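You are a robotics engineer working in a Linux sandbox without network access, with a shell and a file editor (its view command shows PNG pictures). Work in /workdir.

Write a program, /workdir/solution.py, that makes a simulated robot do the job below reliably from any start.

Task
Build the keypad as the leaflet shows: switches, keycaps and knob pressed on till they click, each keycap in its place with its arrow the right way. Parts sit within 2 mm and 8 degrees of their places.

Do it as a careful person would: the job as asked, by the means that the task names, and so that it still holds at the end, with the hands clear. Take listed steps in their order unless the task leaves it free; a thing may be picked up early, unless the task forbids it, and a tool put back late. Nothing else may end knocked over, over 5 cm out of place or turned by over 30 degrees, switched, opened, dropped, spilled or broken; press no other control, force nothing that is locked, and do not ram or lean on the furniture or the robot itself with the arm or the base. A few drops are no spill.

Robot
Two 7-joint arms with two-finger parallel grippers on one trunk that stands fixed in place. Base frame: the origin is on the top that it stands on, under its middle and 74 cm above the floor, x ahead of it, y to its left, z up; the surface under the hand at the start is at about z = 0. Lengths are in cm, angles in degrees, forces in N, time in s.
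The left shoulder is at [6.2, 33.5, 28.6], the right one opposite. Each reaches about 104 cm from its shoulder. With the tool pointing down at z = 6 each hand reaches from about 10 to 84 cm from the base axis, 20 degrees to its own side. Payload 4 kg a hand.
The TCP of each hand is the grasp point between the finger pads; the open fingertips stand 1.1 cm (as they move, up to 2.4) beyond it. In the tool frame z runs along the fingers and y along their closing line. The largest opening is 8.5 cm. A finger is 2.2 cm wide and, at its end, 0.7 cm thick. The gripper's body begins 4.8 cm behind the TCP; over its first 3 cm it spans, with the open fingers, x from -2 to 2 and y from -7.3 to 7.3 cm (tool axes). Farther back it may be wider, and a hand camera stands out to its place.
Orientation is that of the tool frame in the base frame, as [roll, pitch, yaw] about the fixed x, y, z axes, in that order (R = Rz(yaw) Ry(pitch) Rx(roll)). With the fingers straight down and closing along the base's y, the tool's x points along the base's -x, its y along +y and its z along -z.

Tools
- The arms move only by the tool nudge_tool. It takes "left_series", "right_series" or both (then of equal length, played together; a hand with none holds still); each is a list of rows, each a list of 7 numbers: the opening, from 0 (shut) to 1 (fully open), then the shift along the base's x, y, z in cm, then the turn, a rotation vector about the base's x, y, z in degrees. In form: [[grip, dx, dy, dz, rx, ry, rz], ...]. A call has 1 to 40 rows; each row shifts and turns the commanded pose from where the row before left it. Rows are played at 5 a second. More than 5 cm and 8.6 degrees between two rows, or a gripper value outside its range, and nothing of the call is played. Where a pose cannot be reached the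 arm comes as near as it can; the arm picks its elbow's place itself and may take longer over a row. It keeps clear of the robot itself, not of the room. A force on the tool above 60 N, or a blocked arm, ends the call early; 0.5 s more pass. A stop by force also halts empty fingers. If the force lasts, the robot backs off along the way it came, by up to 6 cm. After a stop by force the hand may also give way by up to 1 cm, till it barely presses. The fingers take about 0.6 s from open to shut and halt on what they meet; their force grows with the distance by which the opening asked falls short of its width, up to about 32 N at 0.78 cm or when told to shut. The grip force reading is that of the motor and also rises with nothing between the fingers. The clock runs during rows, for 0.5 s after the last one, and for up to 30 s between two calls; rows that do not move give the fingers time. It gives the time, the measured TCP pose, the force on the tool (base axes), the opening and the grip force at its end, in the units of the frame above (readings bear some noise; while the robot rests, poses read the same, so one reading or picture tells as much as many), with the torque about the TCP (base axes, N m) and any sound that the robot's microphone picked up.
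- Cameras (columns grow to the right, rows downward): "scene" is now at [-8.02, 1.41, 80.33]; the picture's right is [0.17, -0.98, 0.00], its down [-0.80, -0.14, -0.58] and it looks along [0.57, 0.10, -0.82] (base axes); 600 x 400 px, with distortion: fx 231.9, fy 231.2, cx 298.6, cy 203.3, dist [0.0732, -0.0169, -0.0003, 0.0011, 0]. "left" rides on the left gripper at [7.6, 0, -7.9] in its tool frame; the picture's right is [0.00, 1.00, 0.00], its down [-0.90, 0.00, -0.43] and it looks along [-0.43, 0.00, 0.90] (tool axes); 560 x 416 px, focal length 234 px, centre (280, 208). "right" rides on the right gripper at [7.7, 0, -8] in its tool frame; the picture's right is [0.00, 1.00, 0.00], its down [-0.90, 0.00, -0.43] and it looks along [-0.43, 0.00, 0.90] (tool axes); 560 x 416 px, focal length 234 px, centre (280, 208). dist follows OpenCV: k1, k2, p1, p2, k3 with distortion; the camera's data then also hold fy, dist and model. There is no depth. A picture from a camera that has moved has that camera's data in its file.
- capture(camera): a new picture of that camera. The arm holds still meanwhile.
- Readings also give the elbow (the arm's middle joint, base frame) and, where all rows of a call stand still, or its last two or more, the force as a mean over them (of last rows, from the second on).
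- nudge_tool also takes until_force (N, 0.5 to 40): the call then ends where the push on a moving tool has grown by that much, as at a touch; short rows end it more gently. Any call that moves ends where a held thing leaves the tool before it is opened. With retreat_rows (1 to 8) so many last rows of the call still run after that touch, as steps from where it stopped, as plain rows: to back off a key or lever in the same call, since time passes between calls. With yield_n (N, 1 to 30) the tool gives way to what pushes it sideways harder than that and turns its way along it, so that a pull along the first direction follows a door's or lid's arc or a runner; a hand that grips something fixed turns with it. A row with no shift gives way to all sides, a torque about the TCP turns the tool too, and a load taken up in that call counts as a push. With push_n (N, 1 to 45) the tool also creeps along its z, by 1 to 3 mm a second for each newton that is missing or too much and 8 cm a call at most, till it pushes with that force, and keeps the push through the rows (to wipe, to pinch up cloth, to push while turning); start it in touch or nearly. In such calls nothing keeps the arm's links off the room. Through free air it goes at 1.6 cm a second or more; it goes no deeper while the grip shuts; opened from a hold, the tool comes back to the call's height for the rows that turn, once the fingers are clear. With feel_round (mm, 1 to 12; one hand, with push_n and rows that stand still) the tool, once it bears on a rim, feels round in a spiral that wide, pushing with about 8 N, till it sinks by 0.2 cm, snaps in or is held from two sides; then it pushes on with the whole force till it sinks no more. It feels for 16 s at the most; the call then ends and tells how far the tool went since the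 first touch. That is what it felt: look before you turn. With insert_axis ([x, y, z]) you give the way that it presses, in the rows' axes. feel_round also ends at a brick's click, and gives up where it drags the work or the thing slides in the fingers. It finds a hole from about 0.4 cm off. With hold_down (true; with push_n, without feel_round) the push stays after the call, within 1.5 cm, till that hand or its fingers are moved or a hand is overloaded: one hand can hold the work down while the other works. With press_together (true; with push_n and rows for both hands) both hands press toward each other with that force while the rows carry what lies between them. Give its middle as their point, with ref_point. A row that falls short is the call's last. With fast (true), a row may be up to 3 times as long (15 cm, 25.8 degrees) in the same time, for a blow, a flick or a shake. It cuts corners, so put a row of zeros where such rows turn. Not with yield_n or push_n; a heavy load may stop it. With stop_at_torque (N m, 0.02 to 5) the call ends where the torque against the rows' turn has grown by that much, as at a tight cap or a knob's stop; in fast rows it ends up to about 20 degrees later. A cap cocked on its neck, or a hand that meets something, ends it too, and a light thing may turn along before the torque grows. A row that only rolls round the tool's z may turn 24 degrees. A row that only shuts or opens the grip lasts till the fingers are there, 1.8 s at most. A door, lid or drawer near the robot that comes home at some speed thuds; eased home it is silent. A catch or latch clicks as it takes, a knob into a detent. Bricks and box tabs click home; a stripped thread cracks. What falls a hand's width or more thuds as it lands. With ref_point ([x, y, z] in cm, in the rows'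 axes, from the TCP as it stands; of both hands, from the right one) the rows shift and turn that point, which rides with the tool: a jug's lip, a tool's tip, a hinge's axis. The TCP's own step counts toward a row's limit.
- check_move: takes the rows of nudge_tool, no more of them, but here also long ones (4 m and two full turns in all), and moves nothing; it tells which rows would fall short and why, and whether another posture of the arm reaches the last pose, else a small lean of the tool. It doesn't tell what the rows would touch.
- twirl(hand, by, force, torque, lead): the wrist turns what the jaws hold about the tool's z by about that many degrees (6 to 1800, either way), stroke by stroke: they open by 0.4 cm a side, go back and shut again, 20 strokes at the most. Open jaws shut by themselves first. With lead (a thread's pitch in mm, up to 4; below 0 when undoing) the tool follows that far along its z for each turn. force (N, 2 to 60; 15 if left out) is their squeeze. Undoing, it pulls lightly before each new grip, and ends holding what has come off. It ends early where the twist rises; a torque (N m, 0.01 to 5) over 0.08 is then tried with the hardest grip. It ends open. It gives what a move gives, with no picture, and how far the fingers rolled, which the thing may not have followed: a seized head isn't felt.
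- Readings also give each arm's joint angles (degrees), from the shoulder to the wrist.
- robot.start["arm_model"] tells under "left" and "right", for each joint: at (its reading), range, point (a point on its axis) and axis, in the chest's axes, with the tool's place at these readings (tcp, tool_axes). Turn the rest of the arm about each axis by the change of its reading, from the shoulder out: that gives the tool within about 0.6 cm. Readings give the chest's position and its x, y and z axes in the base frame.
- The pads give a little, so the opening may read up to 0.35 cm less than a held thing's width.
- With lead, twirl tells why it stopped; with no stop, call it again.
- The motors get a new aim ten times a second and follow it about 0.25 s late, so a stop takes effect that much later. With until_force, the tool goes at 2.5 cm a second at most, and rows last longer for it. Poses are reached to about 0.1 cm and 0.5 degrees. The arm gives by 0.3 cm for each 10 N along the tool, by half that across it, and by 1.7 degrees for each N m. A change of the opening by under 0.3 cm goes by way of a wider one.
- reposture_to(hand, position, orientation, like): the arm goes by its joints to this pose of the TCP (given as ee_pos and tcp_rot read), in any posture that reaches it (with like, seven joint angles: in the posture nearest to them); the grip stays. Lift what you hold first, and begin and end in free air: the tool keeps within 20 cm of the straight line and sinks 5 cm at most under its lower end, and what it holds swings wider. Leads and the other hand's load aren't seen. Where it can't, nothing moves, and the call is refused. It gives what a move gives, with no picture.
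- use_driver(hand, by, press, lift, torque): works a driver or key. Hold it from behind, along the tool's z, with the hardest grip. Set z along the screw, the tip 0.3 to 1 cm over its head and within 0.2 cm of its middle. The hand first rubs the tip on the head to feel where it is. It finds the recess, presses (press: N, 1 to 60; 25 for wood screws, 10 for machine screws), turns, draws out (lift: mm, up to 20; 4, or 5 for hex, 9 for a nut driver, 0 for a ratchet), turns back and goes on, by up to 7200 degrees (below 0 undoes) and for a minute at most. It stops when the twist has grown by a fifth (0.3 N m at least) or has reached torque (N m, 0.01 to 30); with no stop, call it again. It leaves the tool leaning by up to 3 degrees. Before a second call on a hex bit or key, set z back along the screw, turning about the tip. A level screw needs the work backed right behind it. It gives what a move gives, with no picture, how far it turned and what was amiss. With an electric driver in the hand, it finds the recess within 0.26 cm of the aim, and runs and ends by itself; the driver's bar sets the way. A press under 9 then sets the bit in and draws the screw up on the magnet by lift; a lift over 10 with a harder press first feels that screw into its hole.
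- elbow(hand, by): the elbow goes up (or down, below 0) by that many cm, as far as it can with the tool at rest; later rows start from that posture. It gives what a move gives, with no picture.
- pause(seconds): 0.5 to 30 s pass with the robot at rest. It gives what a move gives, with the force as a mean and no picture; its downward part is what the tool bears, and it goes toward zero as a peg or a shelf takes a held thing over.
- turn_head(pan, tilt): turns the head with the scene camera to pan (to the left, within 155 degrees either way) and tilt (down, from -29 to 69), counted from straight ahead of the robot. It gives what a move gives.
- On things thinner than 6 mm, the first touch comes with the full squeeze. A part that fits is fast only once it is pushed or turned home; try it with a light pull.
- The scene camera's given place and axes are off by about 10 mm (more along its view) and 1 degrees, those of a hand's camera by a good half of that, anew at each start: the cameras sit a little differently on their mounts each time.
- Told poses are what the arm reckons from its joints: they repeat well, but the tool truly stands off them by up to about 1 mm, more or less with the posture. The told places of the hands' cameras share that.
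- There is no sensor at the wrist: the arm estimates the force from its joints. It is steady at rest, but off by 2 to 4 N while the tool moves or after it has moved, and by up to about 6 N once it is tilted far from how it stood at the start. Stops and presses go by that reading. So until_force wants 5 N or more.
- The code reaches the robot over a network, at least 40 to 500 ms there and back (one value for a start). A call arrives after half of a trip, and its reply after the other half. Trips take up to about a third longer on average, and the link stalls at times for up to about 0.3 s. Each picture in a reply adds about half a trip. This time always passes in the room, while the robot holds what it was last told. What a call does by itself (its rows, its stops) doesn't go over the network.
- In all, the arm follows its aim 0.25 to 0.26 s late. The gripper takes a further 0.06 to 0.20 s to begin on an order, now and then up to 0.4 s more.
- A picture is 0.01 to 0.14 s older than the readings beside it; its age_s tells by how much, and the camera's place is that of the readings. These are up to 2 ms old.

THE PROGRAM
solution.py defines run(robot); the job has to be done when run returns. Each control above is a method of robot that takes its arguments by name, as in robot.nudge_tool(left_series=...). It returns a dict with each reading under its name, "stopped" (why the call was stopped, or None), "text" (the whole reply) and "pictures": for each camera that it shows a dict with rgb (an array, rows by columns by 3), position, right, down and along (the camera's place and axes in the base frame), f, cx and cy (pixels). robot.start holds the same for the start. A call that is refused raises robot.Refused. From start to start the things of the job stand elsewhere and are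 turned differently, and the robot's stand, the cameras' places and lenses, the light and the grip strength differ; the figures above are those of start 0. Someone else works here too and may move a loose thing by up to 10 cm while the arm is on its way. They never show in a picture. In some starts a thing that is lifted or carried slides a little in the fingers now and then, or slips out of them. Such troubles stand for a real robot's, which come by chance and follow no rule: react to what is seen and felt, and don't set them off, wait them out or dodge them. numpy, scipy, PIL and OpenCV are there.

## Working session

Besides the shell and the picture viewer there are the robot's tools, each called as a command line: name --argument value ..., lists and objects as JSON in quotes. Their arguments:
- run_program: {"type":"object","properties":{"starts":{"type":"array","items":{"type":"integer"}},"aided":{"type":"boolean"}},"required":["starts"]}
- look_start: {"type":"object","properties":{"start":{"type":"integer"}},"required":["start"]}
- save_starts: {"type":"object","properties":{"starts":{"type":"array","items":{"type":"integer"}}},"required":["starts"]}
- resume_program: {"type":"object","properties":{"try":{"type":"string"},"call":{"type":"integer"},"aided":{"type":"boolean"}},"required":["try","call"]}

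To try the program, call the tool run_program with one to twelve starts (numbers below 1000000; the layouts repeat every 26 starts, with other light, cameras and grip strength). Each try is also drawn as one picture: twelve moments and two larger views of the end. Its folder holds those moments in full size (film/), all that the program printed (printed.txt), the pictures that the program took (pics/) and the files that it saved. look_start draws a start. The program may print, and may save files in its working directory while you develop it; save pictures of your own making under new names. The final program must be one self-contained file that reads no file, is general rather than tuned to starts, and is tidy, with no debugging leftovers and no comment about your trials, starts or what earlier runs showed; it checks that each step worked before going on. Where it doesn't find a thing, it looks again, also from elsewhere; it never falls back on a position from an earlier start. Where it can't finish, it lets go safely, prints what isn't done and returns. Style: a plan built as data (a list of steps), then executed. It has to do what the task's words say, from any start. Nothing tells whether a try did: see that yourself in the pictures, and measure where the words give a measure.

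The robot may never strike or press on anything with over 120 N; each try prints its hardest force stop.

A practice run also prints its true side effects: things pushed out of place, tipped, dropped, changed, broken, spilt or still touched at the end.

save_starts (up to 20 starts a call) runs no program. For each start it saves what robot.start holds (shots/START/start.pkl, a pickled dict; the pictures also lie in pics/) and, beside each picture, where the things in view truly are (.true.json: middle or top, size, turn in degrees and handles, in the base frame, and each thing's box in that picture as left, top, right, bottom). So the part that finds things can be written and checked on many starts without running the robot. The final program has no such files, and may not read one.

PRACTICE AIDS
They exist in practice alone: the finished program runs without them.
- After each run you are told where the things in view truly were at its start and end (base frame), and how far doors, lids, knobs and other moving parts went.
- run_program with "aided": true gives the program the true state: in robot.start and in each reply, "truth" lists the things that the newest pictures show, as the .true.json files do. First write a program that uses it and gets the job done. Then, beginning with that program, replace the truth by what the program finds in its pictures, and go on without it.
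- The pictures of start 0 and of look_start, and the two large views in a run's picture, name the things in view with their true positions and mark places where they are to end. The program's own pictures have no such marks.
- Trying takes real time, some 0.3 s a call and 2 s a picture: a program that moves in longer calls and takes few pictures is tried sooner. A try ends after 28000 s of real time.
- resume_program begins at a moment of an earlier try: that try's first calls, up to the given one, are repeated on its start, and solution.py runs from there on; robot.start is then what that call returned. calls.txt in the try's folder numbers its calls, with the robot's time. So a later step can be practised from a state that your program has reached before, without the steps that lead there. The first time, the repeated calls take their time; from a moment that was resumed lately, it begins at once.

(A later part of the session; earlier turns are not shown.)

```bash
cd /workdir && ls && ls src dev runs && cat src/10_base.py
```

```text
dev
pics
runs
shots
solution.py
src
start0
dev:
aid.py
ba0.npy
ba0.py
g.png
geo0.py
grid.py
lib0.py
lib1.py
m0.png
m1.png
m2.png
mont.py
rect.py
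summ.py
t_ik.py
v2.py
virt.py

runs:
002_start1
004_start1
005_start22
006_start22
007_start22
008_start22
009_start22
010_start1
011_start27
011_start29
011_start31
011_start39

src:
10_base.py
20_arm.py
30_body.py
"""Builds the keypad: six switches, six keycaps and the knob, in the leaflet's order.

Lengths are in cm and angles in degrees; poses are 4x4 matrices in the base frame.
"""
import itertools
from dataclasses import dataclass, field

import cv2
import numpy as np
from scipy import ndimage
from scipy.optimize import least_squares
from scipy.spatial.transform import Rotation

HANDS = ("left", "right")
UP = np.array([0.0, 0.0, 1.0])


class Setback(Exception):
    """An action did not work out; the step may be tried again."""


# ---------------------------------------------------------------- geometry

def shift(x=0.0, y=0.0, z=0.0):
    pose = np.eye(4)
    pose[:3, 3] = x, y, z
    return pose


def turn(axis, angle):
    i, j = {"x": (1, 2), "y": (2, 0), "z": (0, 1)}[axis]
    pose = np.eye(4)
    pose[i, i] = pose[j, j] = np.cos(np.radians(angle))
    pose[j, i] = np.sin(np.radians(angle))
    pose[i, j] = -pose[j, i]
    return pose


def twist(values):
    """The pose given by a shift and a rotation vector."""
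    pose = shift(*values[:3])
    pose[:3, :3] = cv2.Rodrigues(np.radians(np.asarray(values[3:6], float)))[0]
    return pose


def flat(x, y, yaw, z=0.0):
    return shift(x, y, z) @ turn("z", yaw)


def inverse(pose):
    return np.linalg.inv(pose)


def apply(pose, points):
    return np.asarray(points, float) @ pose[:3, :3].T + pose[:3, 3]


def length(vectors):
    return np.linalg.norm(vectors, axis=-1)


def unit(vectors):
    return vectors / (length(vectors)[..., None] + 1e-12)


def yaw_of(pose):
    return np.degrees(np.arctan2(pose[1, 0], pose[0, 0]))


def tilt_of(pose):
    return np.degrees(np.arccos(np.clip(pose[2, 2], -1, 1)))


def difference(start, goal):
    """Shift and rotation vector, in base axes, that lead from one pose to another."""
    spin = Rotation.from_matrix(goal[:3, :3] @ start[:3, :3].T).as_rotvec(degrees=True)
    return goal[:3, 3] - start[:3, 3], spin


def lattice(*axes):
    return np.array(list(itertools.product(*axes)), float)


@dataclass
class Box:
    pose: np.ndarray
    half: tuple
    margin: float = 0.0

    def distance(self, points):
        excess = np.abs(apply(inverse(self.pose), points)) - self.half
        return length(np.maximum(excess, 0)) + np.minimum(excess.max(-1), 0) - self.margin

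    def corners(self):
        return apply(self.pose, lattice((-1, 1), (-1, 1), (-1, 1)) * self.half)


def block(pose, size, margin=0.0):
    """A box that stands on the origin of pose."""
    return Box(pose @ shift(z=size[2] / 2), np.array(size) / 2, margin)
```

```bash
cd /workdir && cat src/20_arm.py src/30_body.py
```

```text
# ---------------------------------------------------------------- the arms

FINGERS_DOWN = turn("y", 180)
CAMERA_MOUNT = shift(7.69, 0, -8.04) @ turn("y", -25.47) @ turn("z", 90)
FULL_OPENING = 8.5
PARKED = np.array([-25.0, -12.0, 0.0, 62.0, 0.0, 105.0, 0.0])
MAST = [block(shift(1.8) @ turn("y", -15) @ shift(z=-2), (8.5, 8.5, 80)), Box(shift(-10, 0, 82), (9, 9, 9))]
JOINT_WEIGHTS = np.array([1.0, 1.0, 0.8, 0.8, 0.6, 0.6, 0.4])


def tip_reach(opening):
    """How far the fingertips stand beyond the TCP."""
    return float(np.interp(opening, [0, 2, 3, 4.3, 5.1, 7, 8.5], [2.38, 2.38, 2.35, 2.22, 2.08, 1.62, 1.1]))


def finger_balls(opening):
    """Balls (x, y, z, radius) in the tool frame that fill the fingers."""
    tip, gap = tip_reach(opening), opening / 2
    balls = [(x, gap + y, tip - z, 0.15) for x in (-0.95, -0.32, 0.32, 0.95) for y in (0.15, 0.55)
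             for z in (0.15, 0.8, 1.5, 2.3, 3.2)]
    balls += [(0, gap + 0.75, tip - 2.2, 0.75), (0, gap + 0.9, tip - 3.4, 0.9), (0, gap + 1.6, tip - 5.0, 1.6)]
    balls = np.array(balls)
    return np.vstack([balls, balls * (1, -1, 1, 1)])


def hand_balls(opening):
    """Balls in the tool frame that fill the gripper's body, the cameras and the wrist."""
    span = 4.3 + 0.12 * opening
    return np.array([
        (0, span, -6.5, 2.2), (0, -span, -6.5, 2.2), (0, 1.8, -6.0, 2.3), (0, -1.8, -6.0, 2.3),
        (0, 3.8, -9.0, 2.5), (0, -3.8, -9.0, 2.5), (0, 0, -10.0, 4.0), (0, 0, -13.5, 4.3),
        (0, 0, -18, 4.5), (0, 0, -22.5, 4.6), (0, 0, -27, 5.0),
        (8.1, 0, -9.0, 3.0), (4.8, 0, -11, 2.5), (5.5, 2.5, -16, 3.0), (5.5, -2.5, -16, 3.0)])


def spin_matrices(axes, angles):
    return Rotation.from_rotvec(axes * angles[:, None], degrees=True).as_matrix()


def zyz_angles(matrices, branch):
    """Angles of Rz Ry Rz; branch is the sign of the middle one."""
    first = np.arctan2(branch * matrices[:, 1, 2], branch * matrices[:, 0, 2])
    middle = branch * np.arccos(np.clip(matrices[:, 2, 2], -1, 1))
    last = np.arctan2(branch * matrices[:, 2, 1], -branch * matrices[:, 2, 0])
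    return np.degrees(np.stack([first, middle, last], 1))


class Chain:
    """Kinematics of one arm, for many postures at a time."""

    def __init__(self, model, chest):
        self.at = np.array(model["at"], float)
        self.points = apply(chest, model["point"])
        self.axes = unit(np.array(model["axis"]) @ chest[:3, :3].T)
        tool = shift(*model["tcp"])
        tool[:3, :3] = Rotation.from_matrix(np.array(model["tool_axes"]).T).as_matrix()
        self.tool = chest @ tool
        self.low, self.high = np.array(model["range"], float).T
        tools, points, axes = self.forward(np.zeros((1, 7)))
        self.signs = np.sign(axes[0].sum(1))
        self.stretched = tools[0, :3, :3]
        self.shoulder = np.r_[points[0, 0, :2], points[0, 1, 2]]
        self.upper, self.fore, self.hand = np.diff(np.r_[points[0, [1, 3, 5], 2], tools[0, 2, 3]])

    def forward(self, postures):
        """Tool poses, and the points and axes of the joints."""
        count = len(postures)
        spin, offset = np.tile(np.eye(3), (count, 1, 1)), np.zeros((count, 3))
        points, axes = np.empty((2, count, 7, 3))
        for i in range(7):
            points[:, i] = spin @ self.points[i] + offset
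            axes[:, i] = spin @ self.axes[i]
            spin = spin @ spin_matrices(self.axes[i], postures[:, i] - self.at[i])
            offset = points[:, i] - spin @ self.points[i]
        moved = np.tile(np.eye(4), (count, 1, 1))
        moved[:, :3, :3], moved[:, :3, 3] = spin, offset
        return moved @ self.tool, points, axes

    def solve(self, goals, seeds, rounds=8):
        """Postures near the seeds for the goals, and which of them get there."""
        postures = np.array(seeds, float)
        for _ in range(rounds):
            tools, points, axes = self.forward(postures)
            spin = Rotation.from_matrix(goals[:, :3, :3] @ tools[:, :3, :3].transpose(0, 2, 1)).as_rotvec()
            error = np.hstack([goals[:, :3, 3] - tools[:, :3, 3], 25 * spin])
            jacobian = np.concatenate([np.cross(axes, tools[:, None, :3, 3] - points), 25 * axes], 2)
            pull = np.linalg.solve(jacobian.transpose(0, 2, 1) @ jacobian + 0.5 * np.eye(6), error[..., None])
            step = np.degrees(jacobian @ pull)[..., 0]
            step /= np.maximum(1, np.abs(step).max(1, keepdims=True) / 20)
            postures = np.clip(postures + step, self.low + 3, self.high - 3)
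        return postures, length(error) < 0.1

    def postures(self, goals, swivels=(0, -25, 25, -50, 50)):
        """All sorts of postures that reach the goals, and the goal that each belongs to."""
        index, swivel, branch = lattice(range(len(goals)), np.radians(swivels), (1, -1)).T
        index = index.astype(int)
        line = goals[index, :3, 3] - self.hand * goals[index, :3, 2] - self.shoulder
        span, line = length(line), unit(line)
        side = unit(np.cross(UP, line))
        out = np.cross(line, side) * np.cos(swivel)[:, None] + side * np.sin(swivel)[:, None]
        rise = np.arccos(np.clip((self.upper ** 2 + span ** 2 - self.fore ** 2) / (2 * self.upper * span), -1, 1))
        bend = np.degrees(np.arccos(np.clip(
            (span ** 2 - self.upper ** 2 - self.fore ** 2) / (2 * self.upper * self.fore), -1, 1)))
        along = line * np.cos(rise)[:, None] + out * np.sin(rise)[:, None]
        hinge = np.cross(out, line)
        upper = np.stack([np.cross(hinge, along), hinge, along], 2)
        fore = spin_matrices(hinge, bend) @ upper
        wrist = fore.transpose(0, 2, 1) @ goals[index, :3, :3] @ self.stretched.T
        lean = np.where(upper[:, 2, 0] <= 0, 1, -1)
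        seeds = np.column_stack([zyz_angles(upper, lean), bend, zyz_angles(wrist, branch)]) * self.signs
        keep = (span < self.upper + self.fore) & np.all((seeds > self.low - 6) & (seeds < self.high + 6), 1)
        if not keep.any():
            return seeds[keep], index[keep]
        postures, reached = self.solve(goals[index[keep]], seeds[keep])
        return postures[reached], index[keep][reached]

    def strain(self, postures):
        """How awkward postures are: near the joints' ends, twisted or stretched out."""
        room = np.minimum(postures - self.low, self.high - postures)
        twisted = (postures[:, 2] / 70) ** 2 + (postures[:, 4] / 130) ** 2 + (postures[:, 0] / 130) ** 4
        straight = np.maximum(0, 1 - postures[:, 3] / 35) * 3 + np.maximum(0, 1 - np.abs(postures[:, 5]) / 15)
        return 3 * (np.maximum(0, 1 - room / 14) ** 2).sum(1) + twisted + straight

    def balls(self, postures, opening):
        """Centres and radii of balls that fill the arm: ten on the links, the rest on the hand."""
        tools, points, _ = self.forward(postures)
        share = np.linspace(0.2, 1, 5)[:, None]
        links = [points[:, None, a] * (1 - share) + points[:, None, b] * share for a, b in ((1, 3), (3, 5))]
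        gap, tip = opening / 2, tip_reach(opening)
        fingers = [(0, side * (gap + y), tip - z, r) for side in (-1, 1)
                   for y, z, r in ((0.35, 0.9, 1.3), (0.7, 2.8, 1.3), (1.6, 5, 1.8))]
        hand = np.vstack([hand_balls(opening), fingers, (0, 0, tip, 1.3)])
        centres = hand[:, :3] @ tools[:, :3, :3].transpose(0, 2, 1) + tools[:, None, :3, 3]
        return np.concatenate(links + [centres], 1), np.r_[[5.5] * 5, [5.0] * 5, hand[:, 3]]


class Body:
    """The robot's controls, with its latest readings and the sounds that it heard."""

    def __init__(self, robot):
        self.robot, self.reading = robot, robot.start
        chest = shift(*robot.start["chest position"])
        chest[:3, :3] = np.array(robot.start["chest axes"]).T
        self.chains = {hand: Chain(robot.start["arm_model"][hand], chest) for hand in HANDS}
        self.grip = {hand: FULL_OPENING for hand in HANDS}
        self.sounds = []

    def call(self, control, **arguments):
        try:
            reply = getattr(self.robot, control)(**arguments)
        except self.robot.Refused as refusal:
            raise Setback(f"{control} was refused: {refusal}") from refusal
        if "left_ee_pos" in reply:
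            self.reading = reply
        self.sounds += str(reply.get("heard", "")).replace(",", " ").split()
        return reply

    def pose(self, hand):
        pose = shift(*self.reading[f"{hand}_ee_pos"])
        pose[:3, :3] = Rotation.from_euler("xyz", self.reading[f"{hand}_tcp_rot"], degrees=True).as_matrix()
        return pose

    def posture(self, hand):
        return np.array(self.reading[f"{hand}_joint angles"], float)

    def opening(self, hand):
        return self.reading[f"{hand}_opening"]

    def rows(self, hand, step, spin, pace):
        count = int(np.clip(np.ceil(max(length(step) / pace, length(spin) / 6)), 1, 36))
        return [[min(1.0, self.grip[hand] / FULL_OPENING), *(np.r_[step, spin] / count).tolist()]] * count

    def nudge(self, hand, step=(0, 0, 0), spin=(0, 0, 0), pace=2.5, rest=0, **options):
        rows = self.rows(hand, step, spin, pace) + self.rows(hand, (0, 0, 0), (0, 0, 0), 1) * rest
        reply = self.call("nudge_tool", **{f"{hand}_series": rows}, **options)
        if reply["stopped"] and not options:
            raise Setback(reply["stopped"])
        return reply

    def move(self, hand, goal, **options):
        """Goes straight to a pose."""
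        return self.nudge(hand, *difference(self.pose(hand), goal), **options)

    def reaches(self, hand, goal):
        rows = self.rows(hand, *difference(self.pose(hand), goal), 2.5)
        return "fall short" not in self.call("check_move", **{f"{hand}_series": rows})["text"]

    def set_grip(self, hand, opening):
        if opening != self.grip[hand]:
            self.grip[hand] = opening
            self.nudge(hand, rest=1)

    def room(self, hand, postures, boxes, others=None):
        """The least gap, for each posture, between the arm and the boxes, the table and the robot."""
        other = HANDS[hand == "left"]
        centres, radii = self.chains[hand].balls(postures, self.opening(hand))
        gaps = centres[..., 2] - radii
        for box in boxes + MAST:
            gaps = np.minimum(gaps, box.distance(centres) - radii)
        for chain in self.chains.values():
            nearest = np.minimum(centres * UP, chain.shoulder * UP) + chain.shoulder * (1 - UP)
            first = 5 if chain is self.chains[hand] else 0
            gaps[:, first:] = np.minimum(gaps, length(centres - nearest) - radii - 6.5)[:, first:]
        parked, sizes = self.chains[other].balls(np.atleast_2d(self.posture(other) if others is None else others), 8)
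        crossing = length(centres[:, ::2, None] - parked[0, ::2]) - radii[::2, None] - sizes[::2] - 5
        folding = length(centres[:, 10:, None] - centres[:, None, :5]) - radii[10:, None] - 7
        return np.min([gaps.min(1), crossing.min((1, 2)), folding.min((1, 2))], 0)

    def routes(self, hand, goal):
        """Ways to a posture as lists of postures, the low and straight ones first."""
        chain, start = self.chains[hand], self.posture(hand)
        ends = chain.forward(np.array([start, goal]))[0]
        share = np.linspace(0, 1, int(length(ends[1, :3, 3] - ends[0, :3, 3]) / 22) + 2)[:, None]
        blend = start * (1 - share) + goal * share
        for height in (0, 11, 18, 27, 35, 45):
            poses = chain.forward(blend)[0]
            poses[:, :3, 3] = ends[0, :3, 3] * (1 - share) + ends[1, :3, 3] * share
            poses[:, 2, 3] = np.maximum(poses[:, 2, 3], height)
            yield [start, *chain.solve(poses, blend, 12)[0], goal]
        chance = np.random.default_rng(int(self.reading["t"] * 10))
        for _ in range(150):
            raised = ends.copy()
            raised[:, :3, 3] += chance.uniform((-8, -8, 2), (8, 8, 30), (2, 3))
            first, last = chain.solve(raised, [start, goal], 12)[0]
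            middle = (first + last) / 2
            yield [start, first, middle + (PARKED - middle) * chance.uniform(0, 1, 7), last, goal]

    def travel(self, hand, goal, boxes, pose=None):
        """Goes to a posture on a way that keeps clear of the boxes; pose is the exact place of the tool there."""
        chain, start = self.chains[hand], self.posture(hand)
        at_ends = self.room(hand, np.array([start, goal]), boxes) - 0.3
        for route in self.routes(hand, goal):
            path = np.vstack([np.linspace(a, b, int(np.abs(b - a).max() / 2) + 2) for a, b in zip(route, route[1:])])
            way = np.r_[0, np.cumsum(length(np.diff(path, axis=0) * JOINT_WEIGHTS))]
            wanted = np.minimum(1.5, np.minimum(at_ends[0] + 0.03 * way, at_ends[1] + 0.03 * (way[-1] - way)))
            if np.all(self.room(hand, path, boxes) > wanted):
                break
        else:
            raise Setback("no clear way for the arm")
        stops = [stop for stop in route[1:-1] if min(np.abs(stop - start).max(), np.abs(stop - goal).max()) > 1]
        for stop in stops + [goal]:
            tool = pose if stop is goal and pose is not None else chain.forward(stop[None])[0][0]
            reply = self.call("reposture_to", hand=hand, position=tool[:3, 3].tolist(), like=stop.tolist(),
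                              orientation=Rotation.from_matrix(tool[:3, :3]).as_euler("xyz", degrees=True).tolist())
            if reply["stopped"]:
                raise Setback(reply["stopped"])

    def options(self, hand, goals, boxes, gap=0.5):
        """For each goal pose: the cost of its best clear posture (infinite without one), and that posture."""
        chain = self.chains[hand]
        costs, best = np.full(len(goals), np.inf), np.zeros((len(goals), 7))
        postures, index = chain.postures(np.array(goals))
        if len(postures):
            room = self.room(hand, postures, boxes, PARKED)
            cost = (chain.strain(postures) + np.maximum(0, 3 - room) / 2
                    + length((postures - self.posture(hand)) * JOINT_WEIGHTS) / 200)
            for i in np.argsort(-cost):
                if room[i] > gap:
                    costs[index[i]], best[index[i]] = cost[i], postures[i]
        return costs, best
```

```bash
cd /workdir && cat dev/aid.py && sed -n '/^def run/,$p' solution.py && cat dev/summ.py dev/grid.py dev/geo0.py dev/virt.py dev/rect.py && ls runs/011_start27
```

```text
import pickle, time
def leaflet_boxes(pose):
    return [Box(pose @ shift(0, -9.65, 0) @ turn("x", 62.5) @ shift(0, 15, -0.2), (21, 15, 0.3), 1.0),
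            block(pose @ shift(0, 2.5, 0), (30, 14.5, 8), 1.0), block(pose @ shift(0, 2, 0), (26, 5, 18), 1.0)]
def thing(reply,name): return [x for x in reply['truth'] if name in x['name']]
def pose_of(x): return flat(x['centre'][0],x['centre'][1],x['yaw'])
N=[0]
def shot(body,cam,tag):
    r=body.call('capture',camera=cam)
    pickle.dump((r,body.reading),open(f'cap{N[0]:03d}_{tag}.pkl','wb')); N[0]+=1
    return r
def run(robot):
    b=Body(robot); t0=time.time()
    boxes=leaflet_boxes(pose_of(thing(robot.start,'leaflet')[0]))
    for h in HANDS: b.nudge(h,(0,0,42-b.pose(h)[2,3]),pace=4.5); shot(b,h,'raised')
    for h in HANDS: b.travel(h,PARKED,boxes); shot(b,h,'parked')
    b.call('turn_head',pan=0,tilt=60); r=shot(b,'scene','scene')
    def look(target,dist,tag,yaws=range(0,360,30),hands=HANDS):
        G,c=viewposes(np.array(target,float),dist,yaws)
        best=None
        for h in hands:
            k,Q=b.options(h,G,boxes,1.5); k=k+c+(0 if np.abs(b.posture(h)-PARKED).max()>10 else 1.5); i=k.argmin()
            if best is None or k[i]<best[0]: best=(k[i],h,Q[i],G[i])
        k,h,q,g=best
        if not np.isfinite(k): print('no view',tag,target); return
        o=HANDS[h=='left']
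        try:
            if np.abs(b.posture(o)-PARKED).max()>10: b.travel(o,PARKED,boxes)
            b.travel(h,q,boxes,g)
        except Setback as e: print(tag,target,e); return
        if np.abs(b.posture(h)-q).max()>8: print('posture',b.posture(h),q.round())
        return shot(b,h,tag),g
    for nm in ('switch','keycap'):
        look(np.mean([x['centre'] for x in thing(r,nm)],0),38,'over')
    sw=thing(r,'switch'); first='left' if np.mean([x['centre'][1] for x in sw])>0 else 'right'
    rest=thing(r,'keycap')+thing(r,'knob')
    for h,things in ((first,sw),(HANDS[first=='left'],rest)):
        y0=None
        for dy,dist in ((0,20),(-80,14),(0,13),(80,17)):
            c=apply(pose_of(thing(r,'case')[0]),(-2.4,0,2.2))
            o=look(c,dist,'cal',range(0,360,30) if y0 is None else [y0+dy+k for k in (-20,0,20)],[h])
            if o:
                r=o[0]
                if y0 is None: y0=yaw_of(o[1])+180
        for x in things:
            o=look(x['centre'],15,x['name'].replace(' ',''))
            if o and x['tilt']>5: look(x['centre'],15,'second',[yaw_of(o[1])+180+k for k in (-90,90,120,-120)])
    print(b.reading['t'],time.time()-t0)
import json,pickle,numpy as np
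for s in range(26):
    d=pickle.load(open(f'shots/{s}/start.pkl','rb'))
    t=json.load(open(f'shots/{s}/pics/000_scene.true.json'))['things']
    print('==',s,d['left_ee_pos'],d['right_ee_pos'],d['head pan, tilt'],d['chest position'],d['pictures']['scene']['position'],d['pictures']['scene']['f'],d['pictures']['left']['f'],d['pictures']['right']['f'],d['pictures']['left']['rgb'].shape)
    print('   '+'; '.join(f"{x['name']} {x['centre']} {x['yaw']:.0f}"+(f" {x['size']}" if 'keycap' not in x['name'] and 'switch' not in x['name'] else '')+(f" tilt{x['tilt']}" if x['tilt'] else '') for x in t))
import sys,cv2,numpy as np,glob
# grid.py out cols scale rot files...
out,cols,sc,rot=sys.argv[1],int(sys.argv[2]),float(sys.argv[3]),int(sys.argv[4])
ims=[]
for f in sys.argv[5:]:
    im=cv2.imread(f)
    if rot: im=im[::-1,::-1]
    im=cv2.resize(im,(int(560*sc),int(416*sc)),interpolation=cv2.INTER_CUBIC if sc>1 else cv2.INTER_AREA)
    cv2.putText(im,f.split('/')[-1][:-4],(3,14),0,0.5,(0,255,255),1)
    ims.append(im)
while len(ims)%cols: ims.append(ims[0]*0)
cv2.imwrite(out,np.vstack([np.hstack(ims[i:i+cols]) for i in range(0,len(ims),cols)]))
import pickle,glob,numpy as np,cv2
from scipy.spatial.transform import Rotation as Rot
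from scipy.ndimage import map_coordinates
from scipy.optimize import least_squares
np.set_printoptions(precision=4,suppress=True,linewidth=160)
def T(p,R):
    M=np.eye(4);M[:3,:3]=R;M[:3,3]=p;return M
def camT(p):
    R=np.array([p['right'],p['down'],p['along']]).T
    return T(p['position'],Rot.from_matrix(R).as_matrix())
def toolT(l,h): return T(l[h+'_ee_pos'],Rot.from_euler('xyz',l[h+'_tcp_rot'],degrees=True).as_matrix())
def twist(v): return T(v[:3],Rot.from_rotvec(v[3:6],degrees=True).as_matrix())
def proj(C,P,f=233.6,cx=280,cy=208):
    Q=(P-C[:3,3])@C[:3,:3]
    return np.stack([f*Q[...,0]/Q[...,2]+cx-.5,f*Q[...,1]/Q[...,2]+cy-.5],-1)
if __name__=='__main__':
    for h in ('left','right'):
        L=[]
        for s in range(26):
            d=pickle.load(open(f'shots/{s}/start.pkl','rb'))
            M=np.linalg.inv(toolT(d,h))@camT(d['pictures'][h]); L.append(np.r_[M[:3,3],M[:3,2],M[:3,0]])
        print(h,np.mean(L,0),np.std(L,0))
    L=[]
    for f in sorted(glob.glob('runs/005_start22/cap*.pkl')):
        r,l=pickle.load(open(f,'rb'))
        M=np.linalg.inv(toolT(l,'right'))@camT(r['pictures']['right']); print(np.r_[M[:3,3],M[:3,2],M[:3,0]])
import sys; sys.path.insert(0,'dev')
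from geo0 import *
def virt(C,rgb,c,half=1.5,N=450,gain=1.0,grid=True):
    """virtual upright camera aimed at c; scale so that +-half cm at c fills the picture"""
    c=np.array(c,float); z=c-C[:3,3]; z/=np.linalg.norm(z); x=np.cross(z,[0,0,1.]); x/=np.linalg.norm(x); y=np.cross(z,x)
    t=(np.arange(N)+.5)/N*2*half-half
    P=c+t[None,:,None]*x+t[:,None,None]*y
    uv=proj(C,P).astype(np.float32)
    im=cv2.remap(rgb[:,:,::-1],uv[...,0],uv[...,1],cv2.INTER_CUBIC)
    im=(255*(im/255.)**(1/gain)).astype(np.uint8)
    def pv(Q):
        d=Q-C[:3,3]; s=((c-C[:3,3])@z)/(d@z); q=C[:3,3]+d*s[...,None]-c
        return np.stack([q@x,q@y],-1)/half*N/2+N/2-.5
    return im,pv
if __name__=='__main__':
    x=np.load('dev/ba0.npy'); D=twist(x[6:])
    ims=[]
    for i,f in enumerate(sorted(glob.glob('runs/006_start22/cap*.pkl'))):
        r,l=pickle.load(open(f,'rb')); p=r['pictures']['right']; C=camT(p)@D
        c=[46.9,-18.2,.8] if i<6 else [44.5,-43.2,1]
        ims.append(virt(C,p['rgb'],c,gain=1.5)[0])
    cv2.imwrite('dev/g.png',np.vstack([np.hstack(ims[i:i+4]) for i in (0,4,8)]))
import sys; sys.path.insert(0,'dev')
from geo0 import *
x=np.load('dev/ba0.npy'); D=twist(x[6:])
def Rz(a): return Rot.from_euler('z',a,degrees=True).as_matrix()
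def load(f):
    r,l=pickle.load(open(f,'rb')); p=r['pictures']['right']; return camT(p)@D,p['rgb']
def rect(C,rgb,o,yaw,z,hx,hy,s=75):
    X,Y=np.meshgrid(np.arange(-hx,hx,1/s),np.arange(hy,-hy,-1/s))
    P=np.stack([X,Y,X*0+z],-1)@Rz(yaw).T+[o[0],o[1],0]
    uv=proj(C,P).astype(np.float32); im=cv2.remap(rgb[:,:,::-1],uv[...,0],uv[...,1],cv2.INTER_CUBIC)
    for i in range(-int(hx),int(hx)+1):
        for j in range(-int(hy),int(hy)+1): cv2.circle(im,(int((i+hx)*s),int((hy-j)*s)),2 if i%5 or j%5 else 4,(0,255,255),-1)
    return im
if __name__=='__main__':
    a=[rect(*load(f'runs/005_start22/cap{i:03d}.pkl'),x[:2],x[2],2.2,12,3.2) for i in (5,13)]
    a.append(rect(*load('runs/006_start22/cap000.pkl'),[42.6,-25],90,1.6,12,5))
    cv2.imwrite('dev/g.png',np.vstack(a))
calls.txt
cap000_raised.pkl
cap001_raised.pkl
cap002_parked.pkl
cap003_parked.pkl
cap004_scene.pkl
cap005_over.pkl
cap006_over.pkl
cap007_cal.pkl
cap008_cal.pkl
cap009_cal.pkl
cap010_cal.pkl
cap011_keyswitch.pkl
cap012_keyswitch.pkl
cap013_keyswitch.pkl
cap014_keyswitch.pkl
cap015_second.pkl
cap016_keyswitch.pkl
cap017_keyswitch.pkl
cap018_cal.pkl
cap019_cal.pkl
cap020_cal.pkl
cap021_cal.pkl
cap022_bluekeycap.pkl
cap023_greenkeycap.pkl
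cap024_orangekeycap.pkl
cap025_purplekeycap.pkl
cap026_tealkeycap.pkl
cap027_redkeycap.pkl
cap028_copperknob.pkl
film
film.png
pics
printed.txt
solution.py
```

```bash
cd /workdir && ls runs/011_start27/pics | head -70 | tr '\n' ' ' && python dev/grid.py dev/g.png 2 1.6 0 runs/011_start{27,29,31,39}/pics/005_scene.png
```

```text
000_left.json 000_left.png 000_right.json 000_right.png 000_scene.json 000_scene.png 002_left.json 002_left.png 004_right.json 004_right.png 009_left.json 009_left.png 014_right.json 014_right.png 016_scene.json 016_scene.png 019_left.json 019_left.png 025_left.json 025_left.png 029_left.json 029_left.png 032_left.json 032_left.png 035_left.json 035_left.png 038_left.json 038_left.png 042_left.json 042_left.png 044_left.json 044_left.png 048_left.json 048_left.png 052_left.json 052_left.png 055_left.json 055_left.png 057_left.json 057_left.png 060_left.json 060_left.png 070_right.json 070_right.png 073_right.json 073_right.png 075_right.json 075_right.png 078_right.json 078_right.png 081_right.json 081_right.png 084_right.json 084_right.png 087_right.json 087_right.png 090_right.json 090_right.png 092_right.json 092_right.png 094_right.json 094_right.png 097_right.json 097_right.png [ WARN:0@0.008] global loadsave.cpp:275 findDecoder imread_('runs/011_start27/pics/005_scene.png'): can't open/read file: check file path/integrity
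Traceback (most recent call last):
  File "/workdir/dev/grid.py", line 8, in <module>
    im=cv2.resize(im,(int(560*sc),int(416*sc)),interpolation=cv2.INTER_CUBIC if sc>1 else cv2.INTER_AREA)
cv2.error: OpenCV(4.12.0) /io/opencv/modules/imgproc/src/resize.cpp:4208: error: (-215:Assertion failed) !ssize.empty() in function 'resize'
```

```bash
cd /workdir && python dev/grid.py dev/g.png 2 1.6 0 $(for s in 27 29 31 39; do ls runs/011_start$s/pics/*_scene.png | tail -1; done)
```

```text
(no output)
```

View /workdir/dev/g.png

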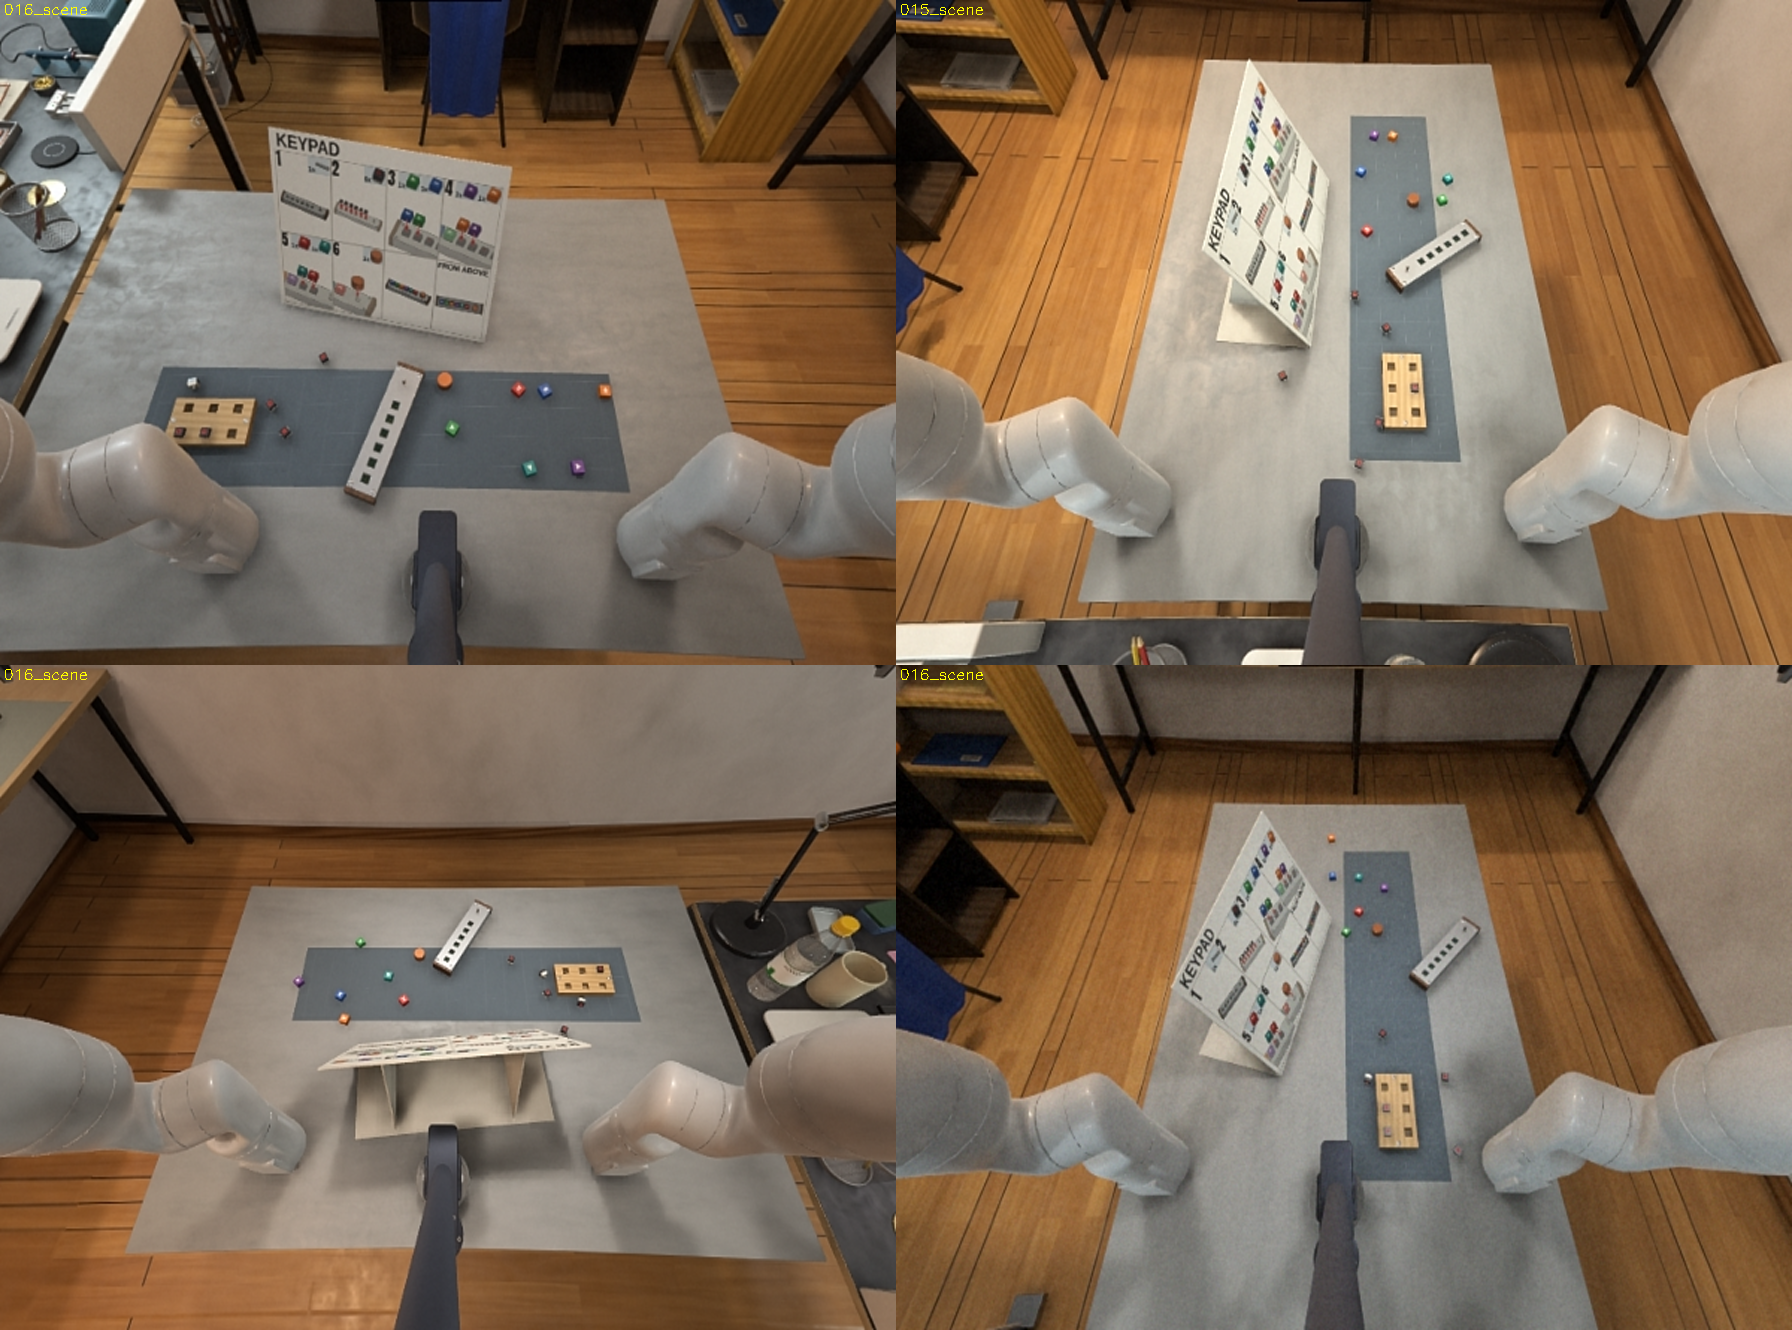

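```bash
cd /workdir && python dev/grid.py dev/g.png 4 0.85 0 $(ls runs/011_start39/pics/*_{left,right}.png | sort | sed -n 3,18p)
```

```text
(no output)
```

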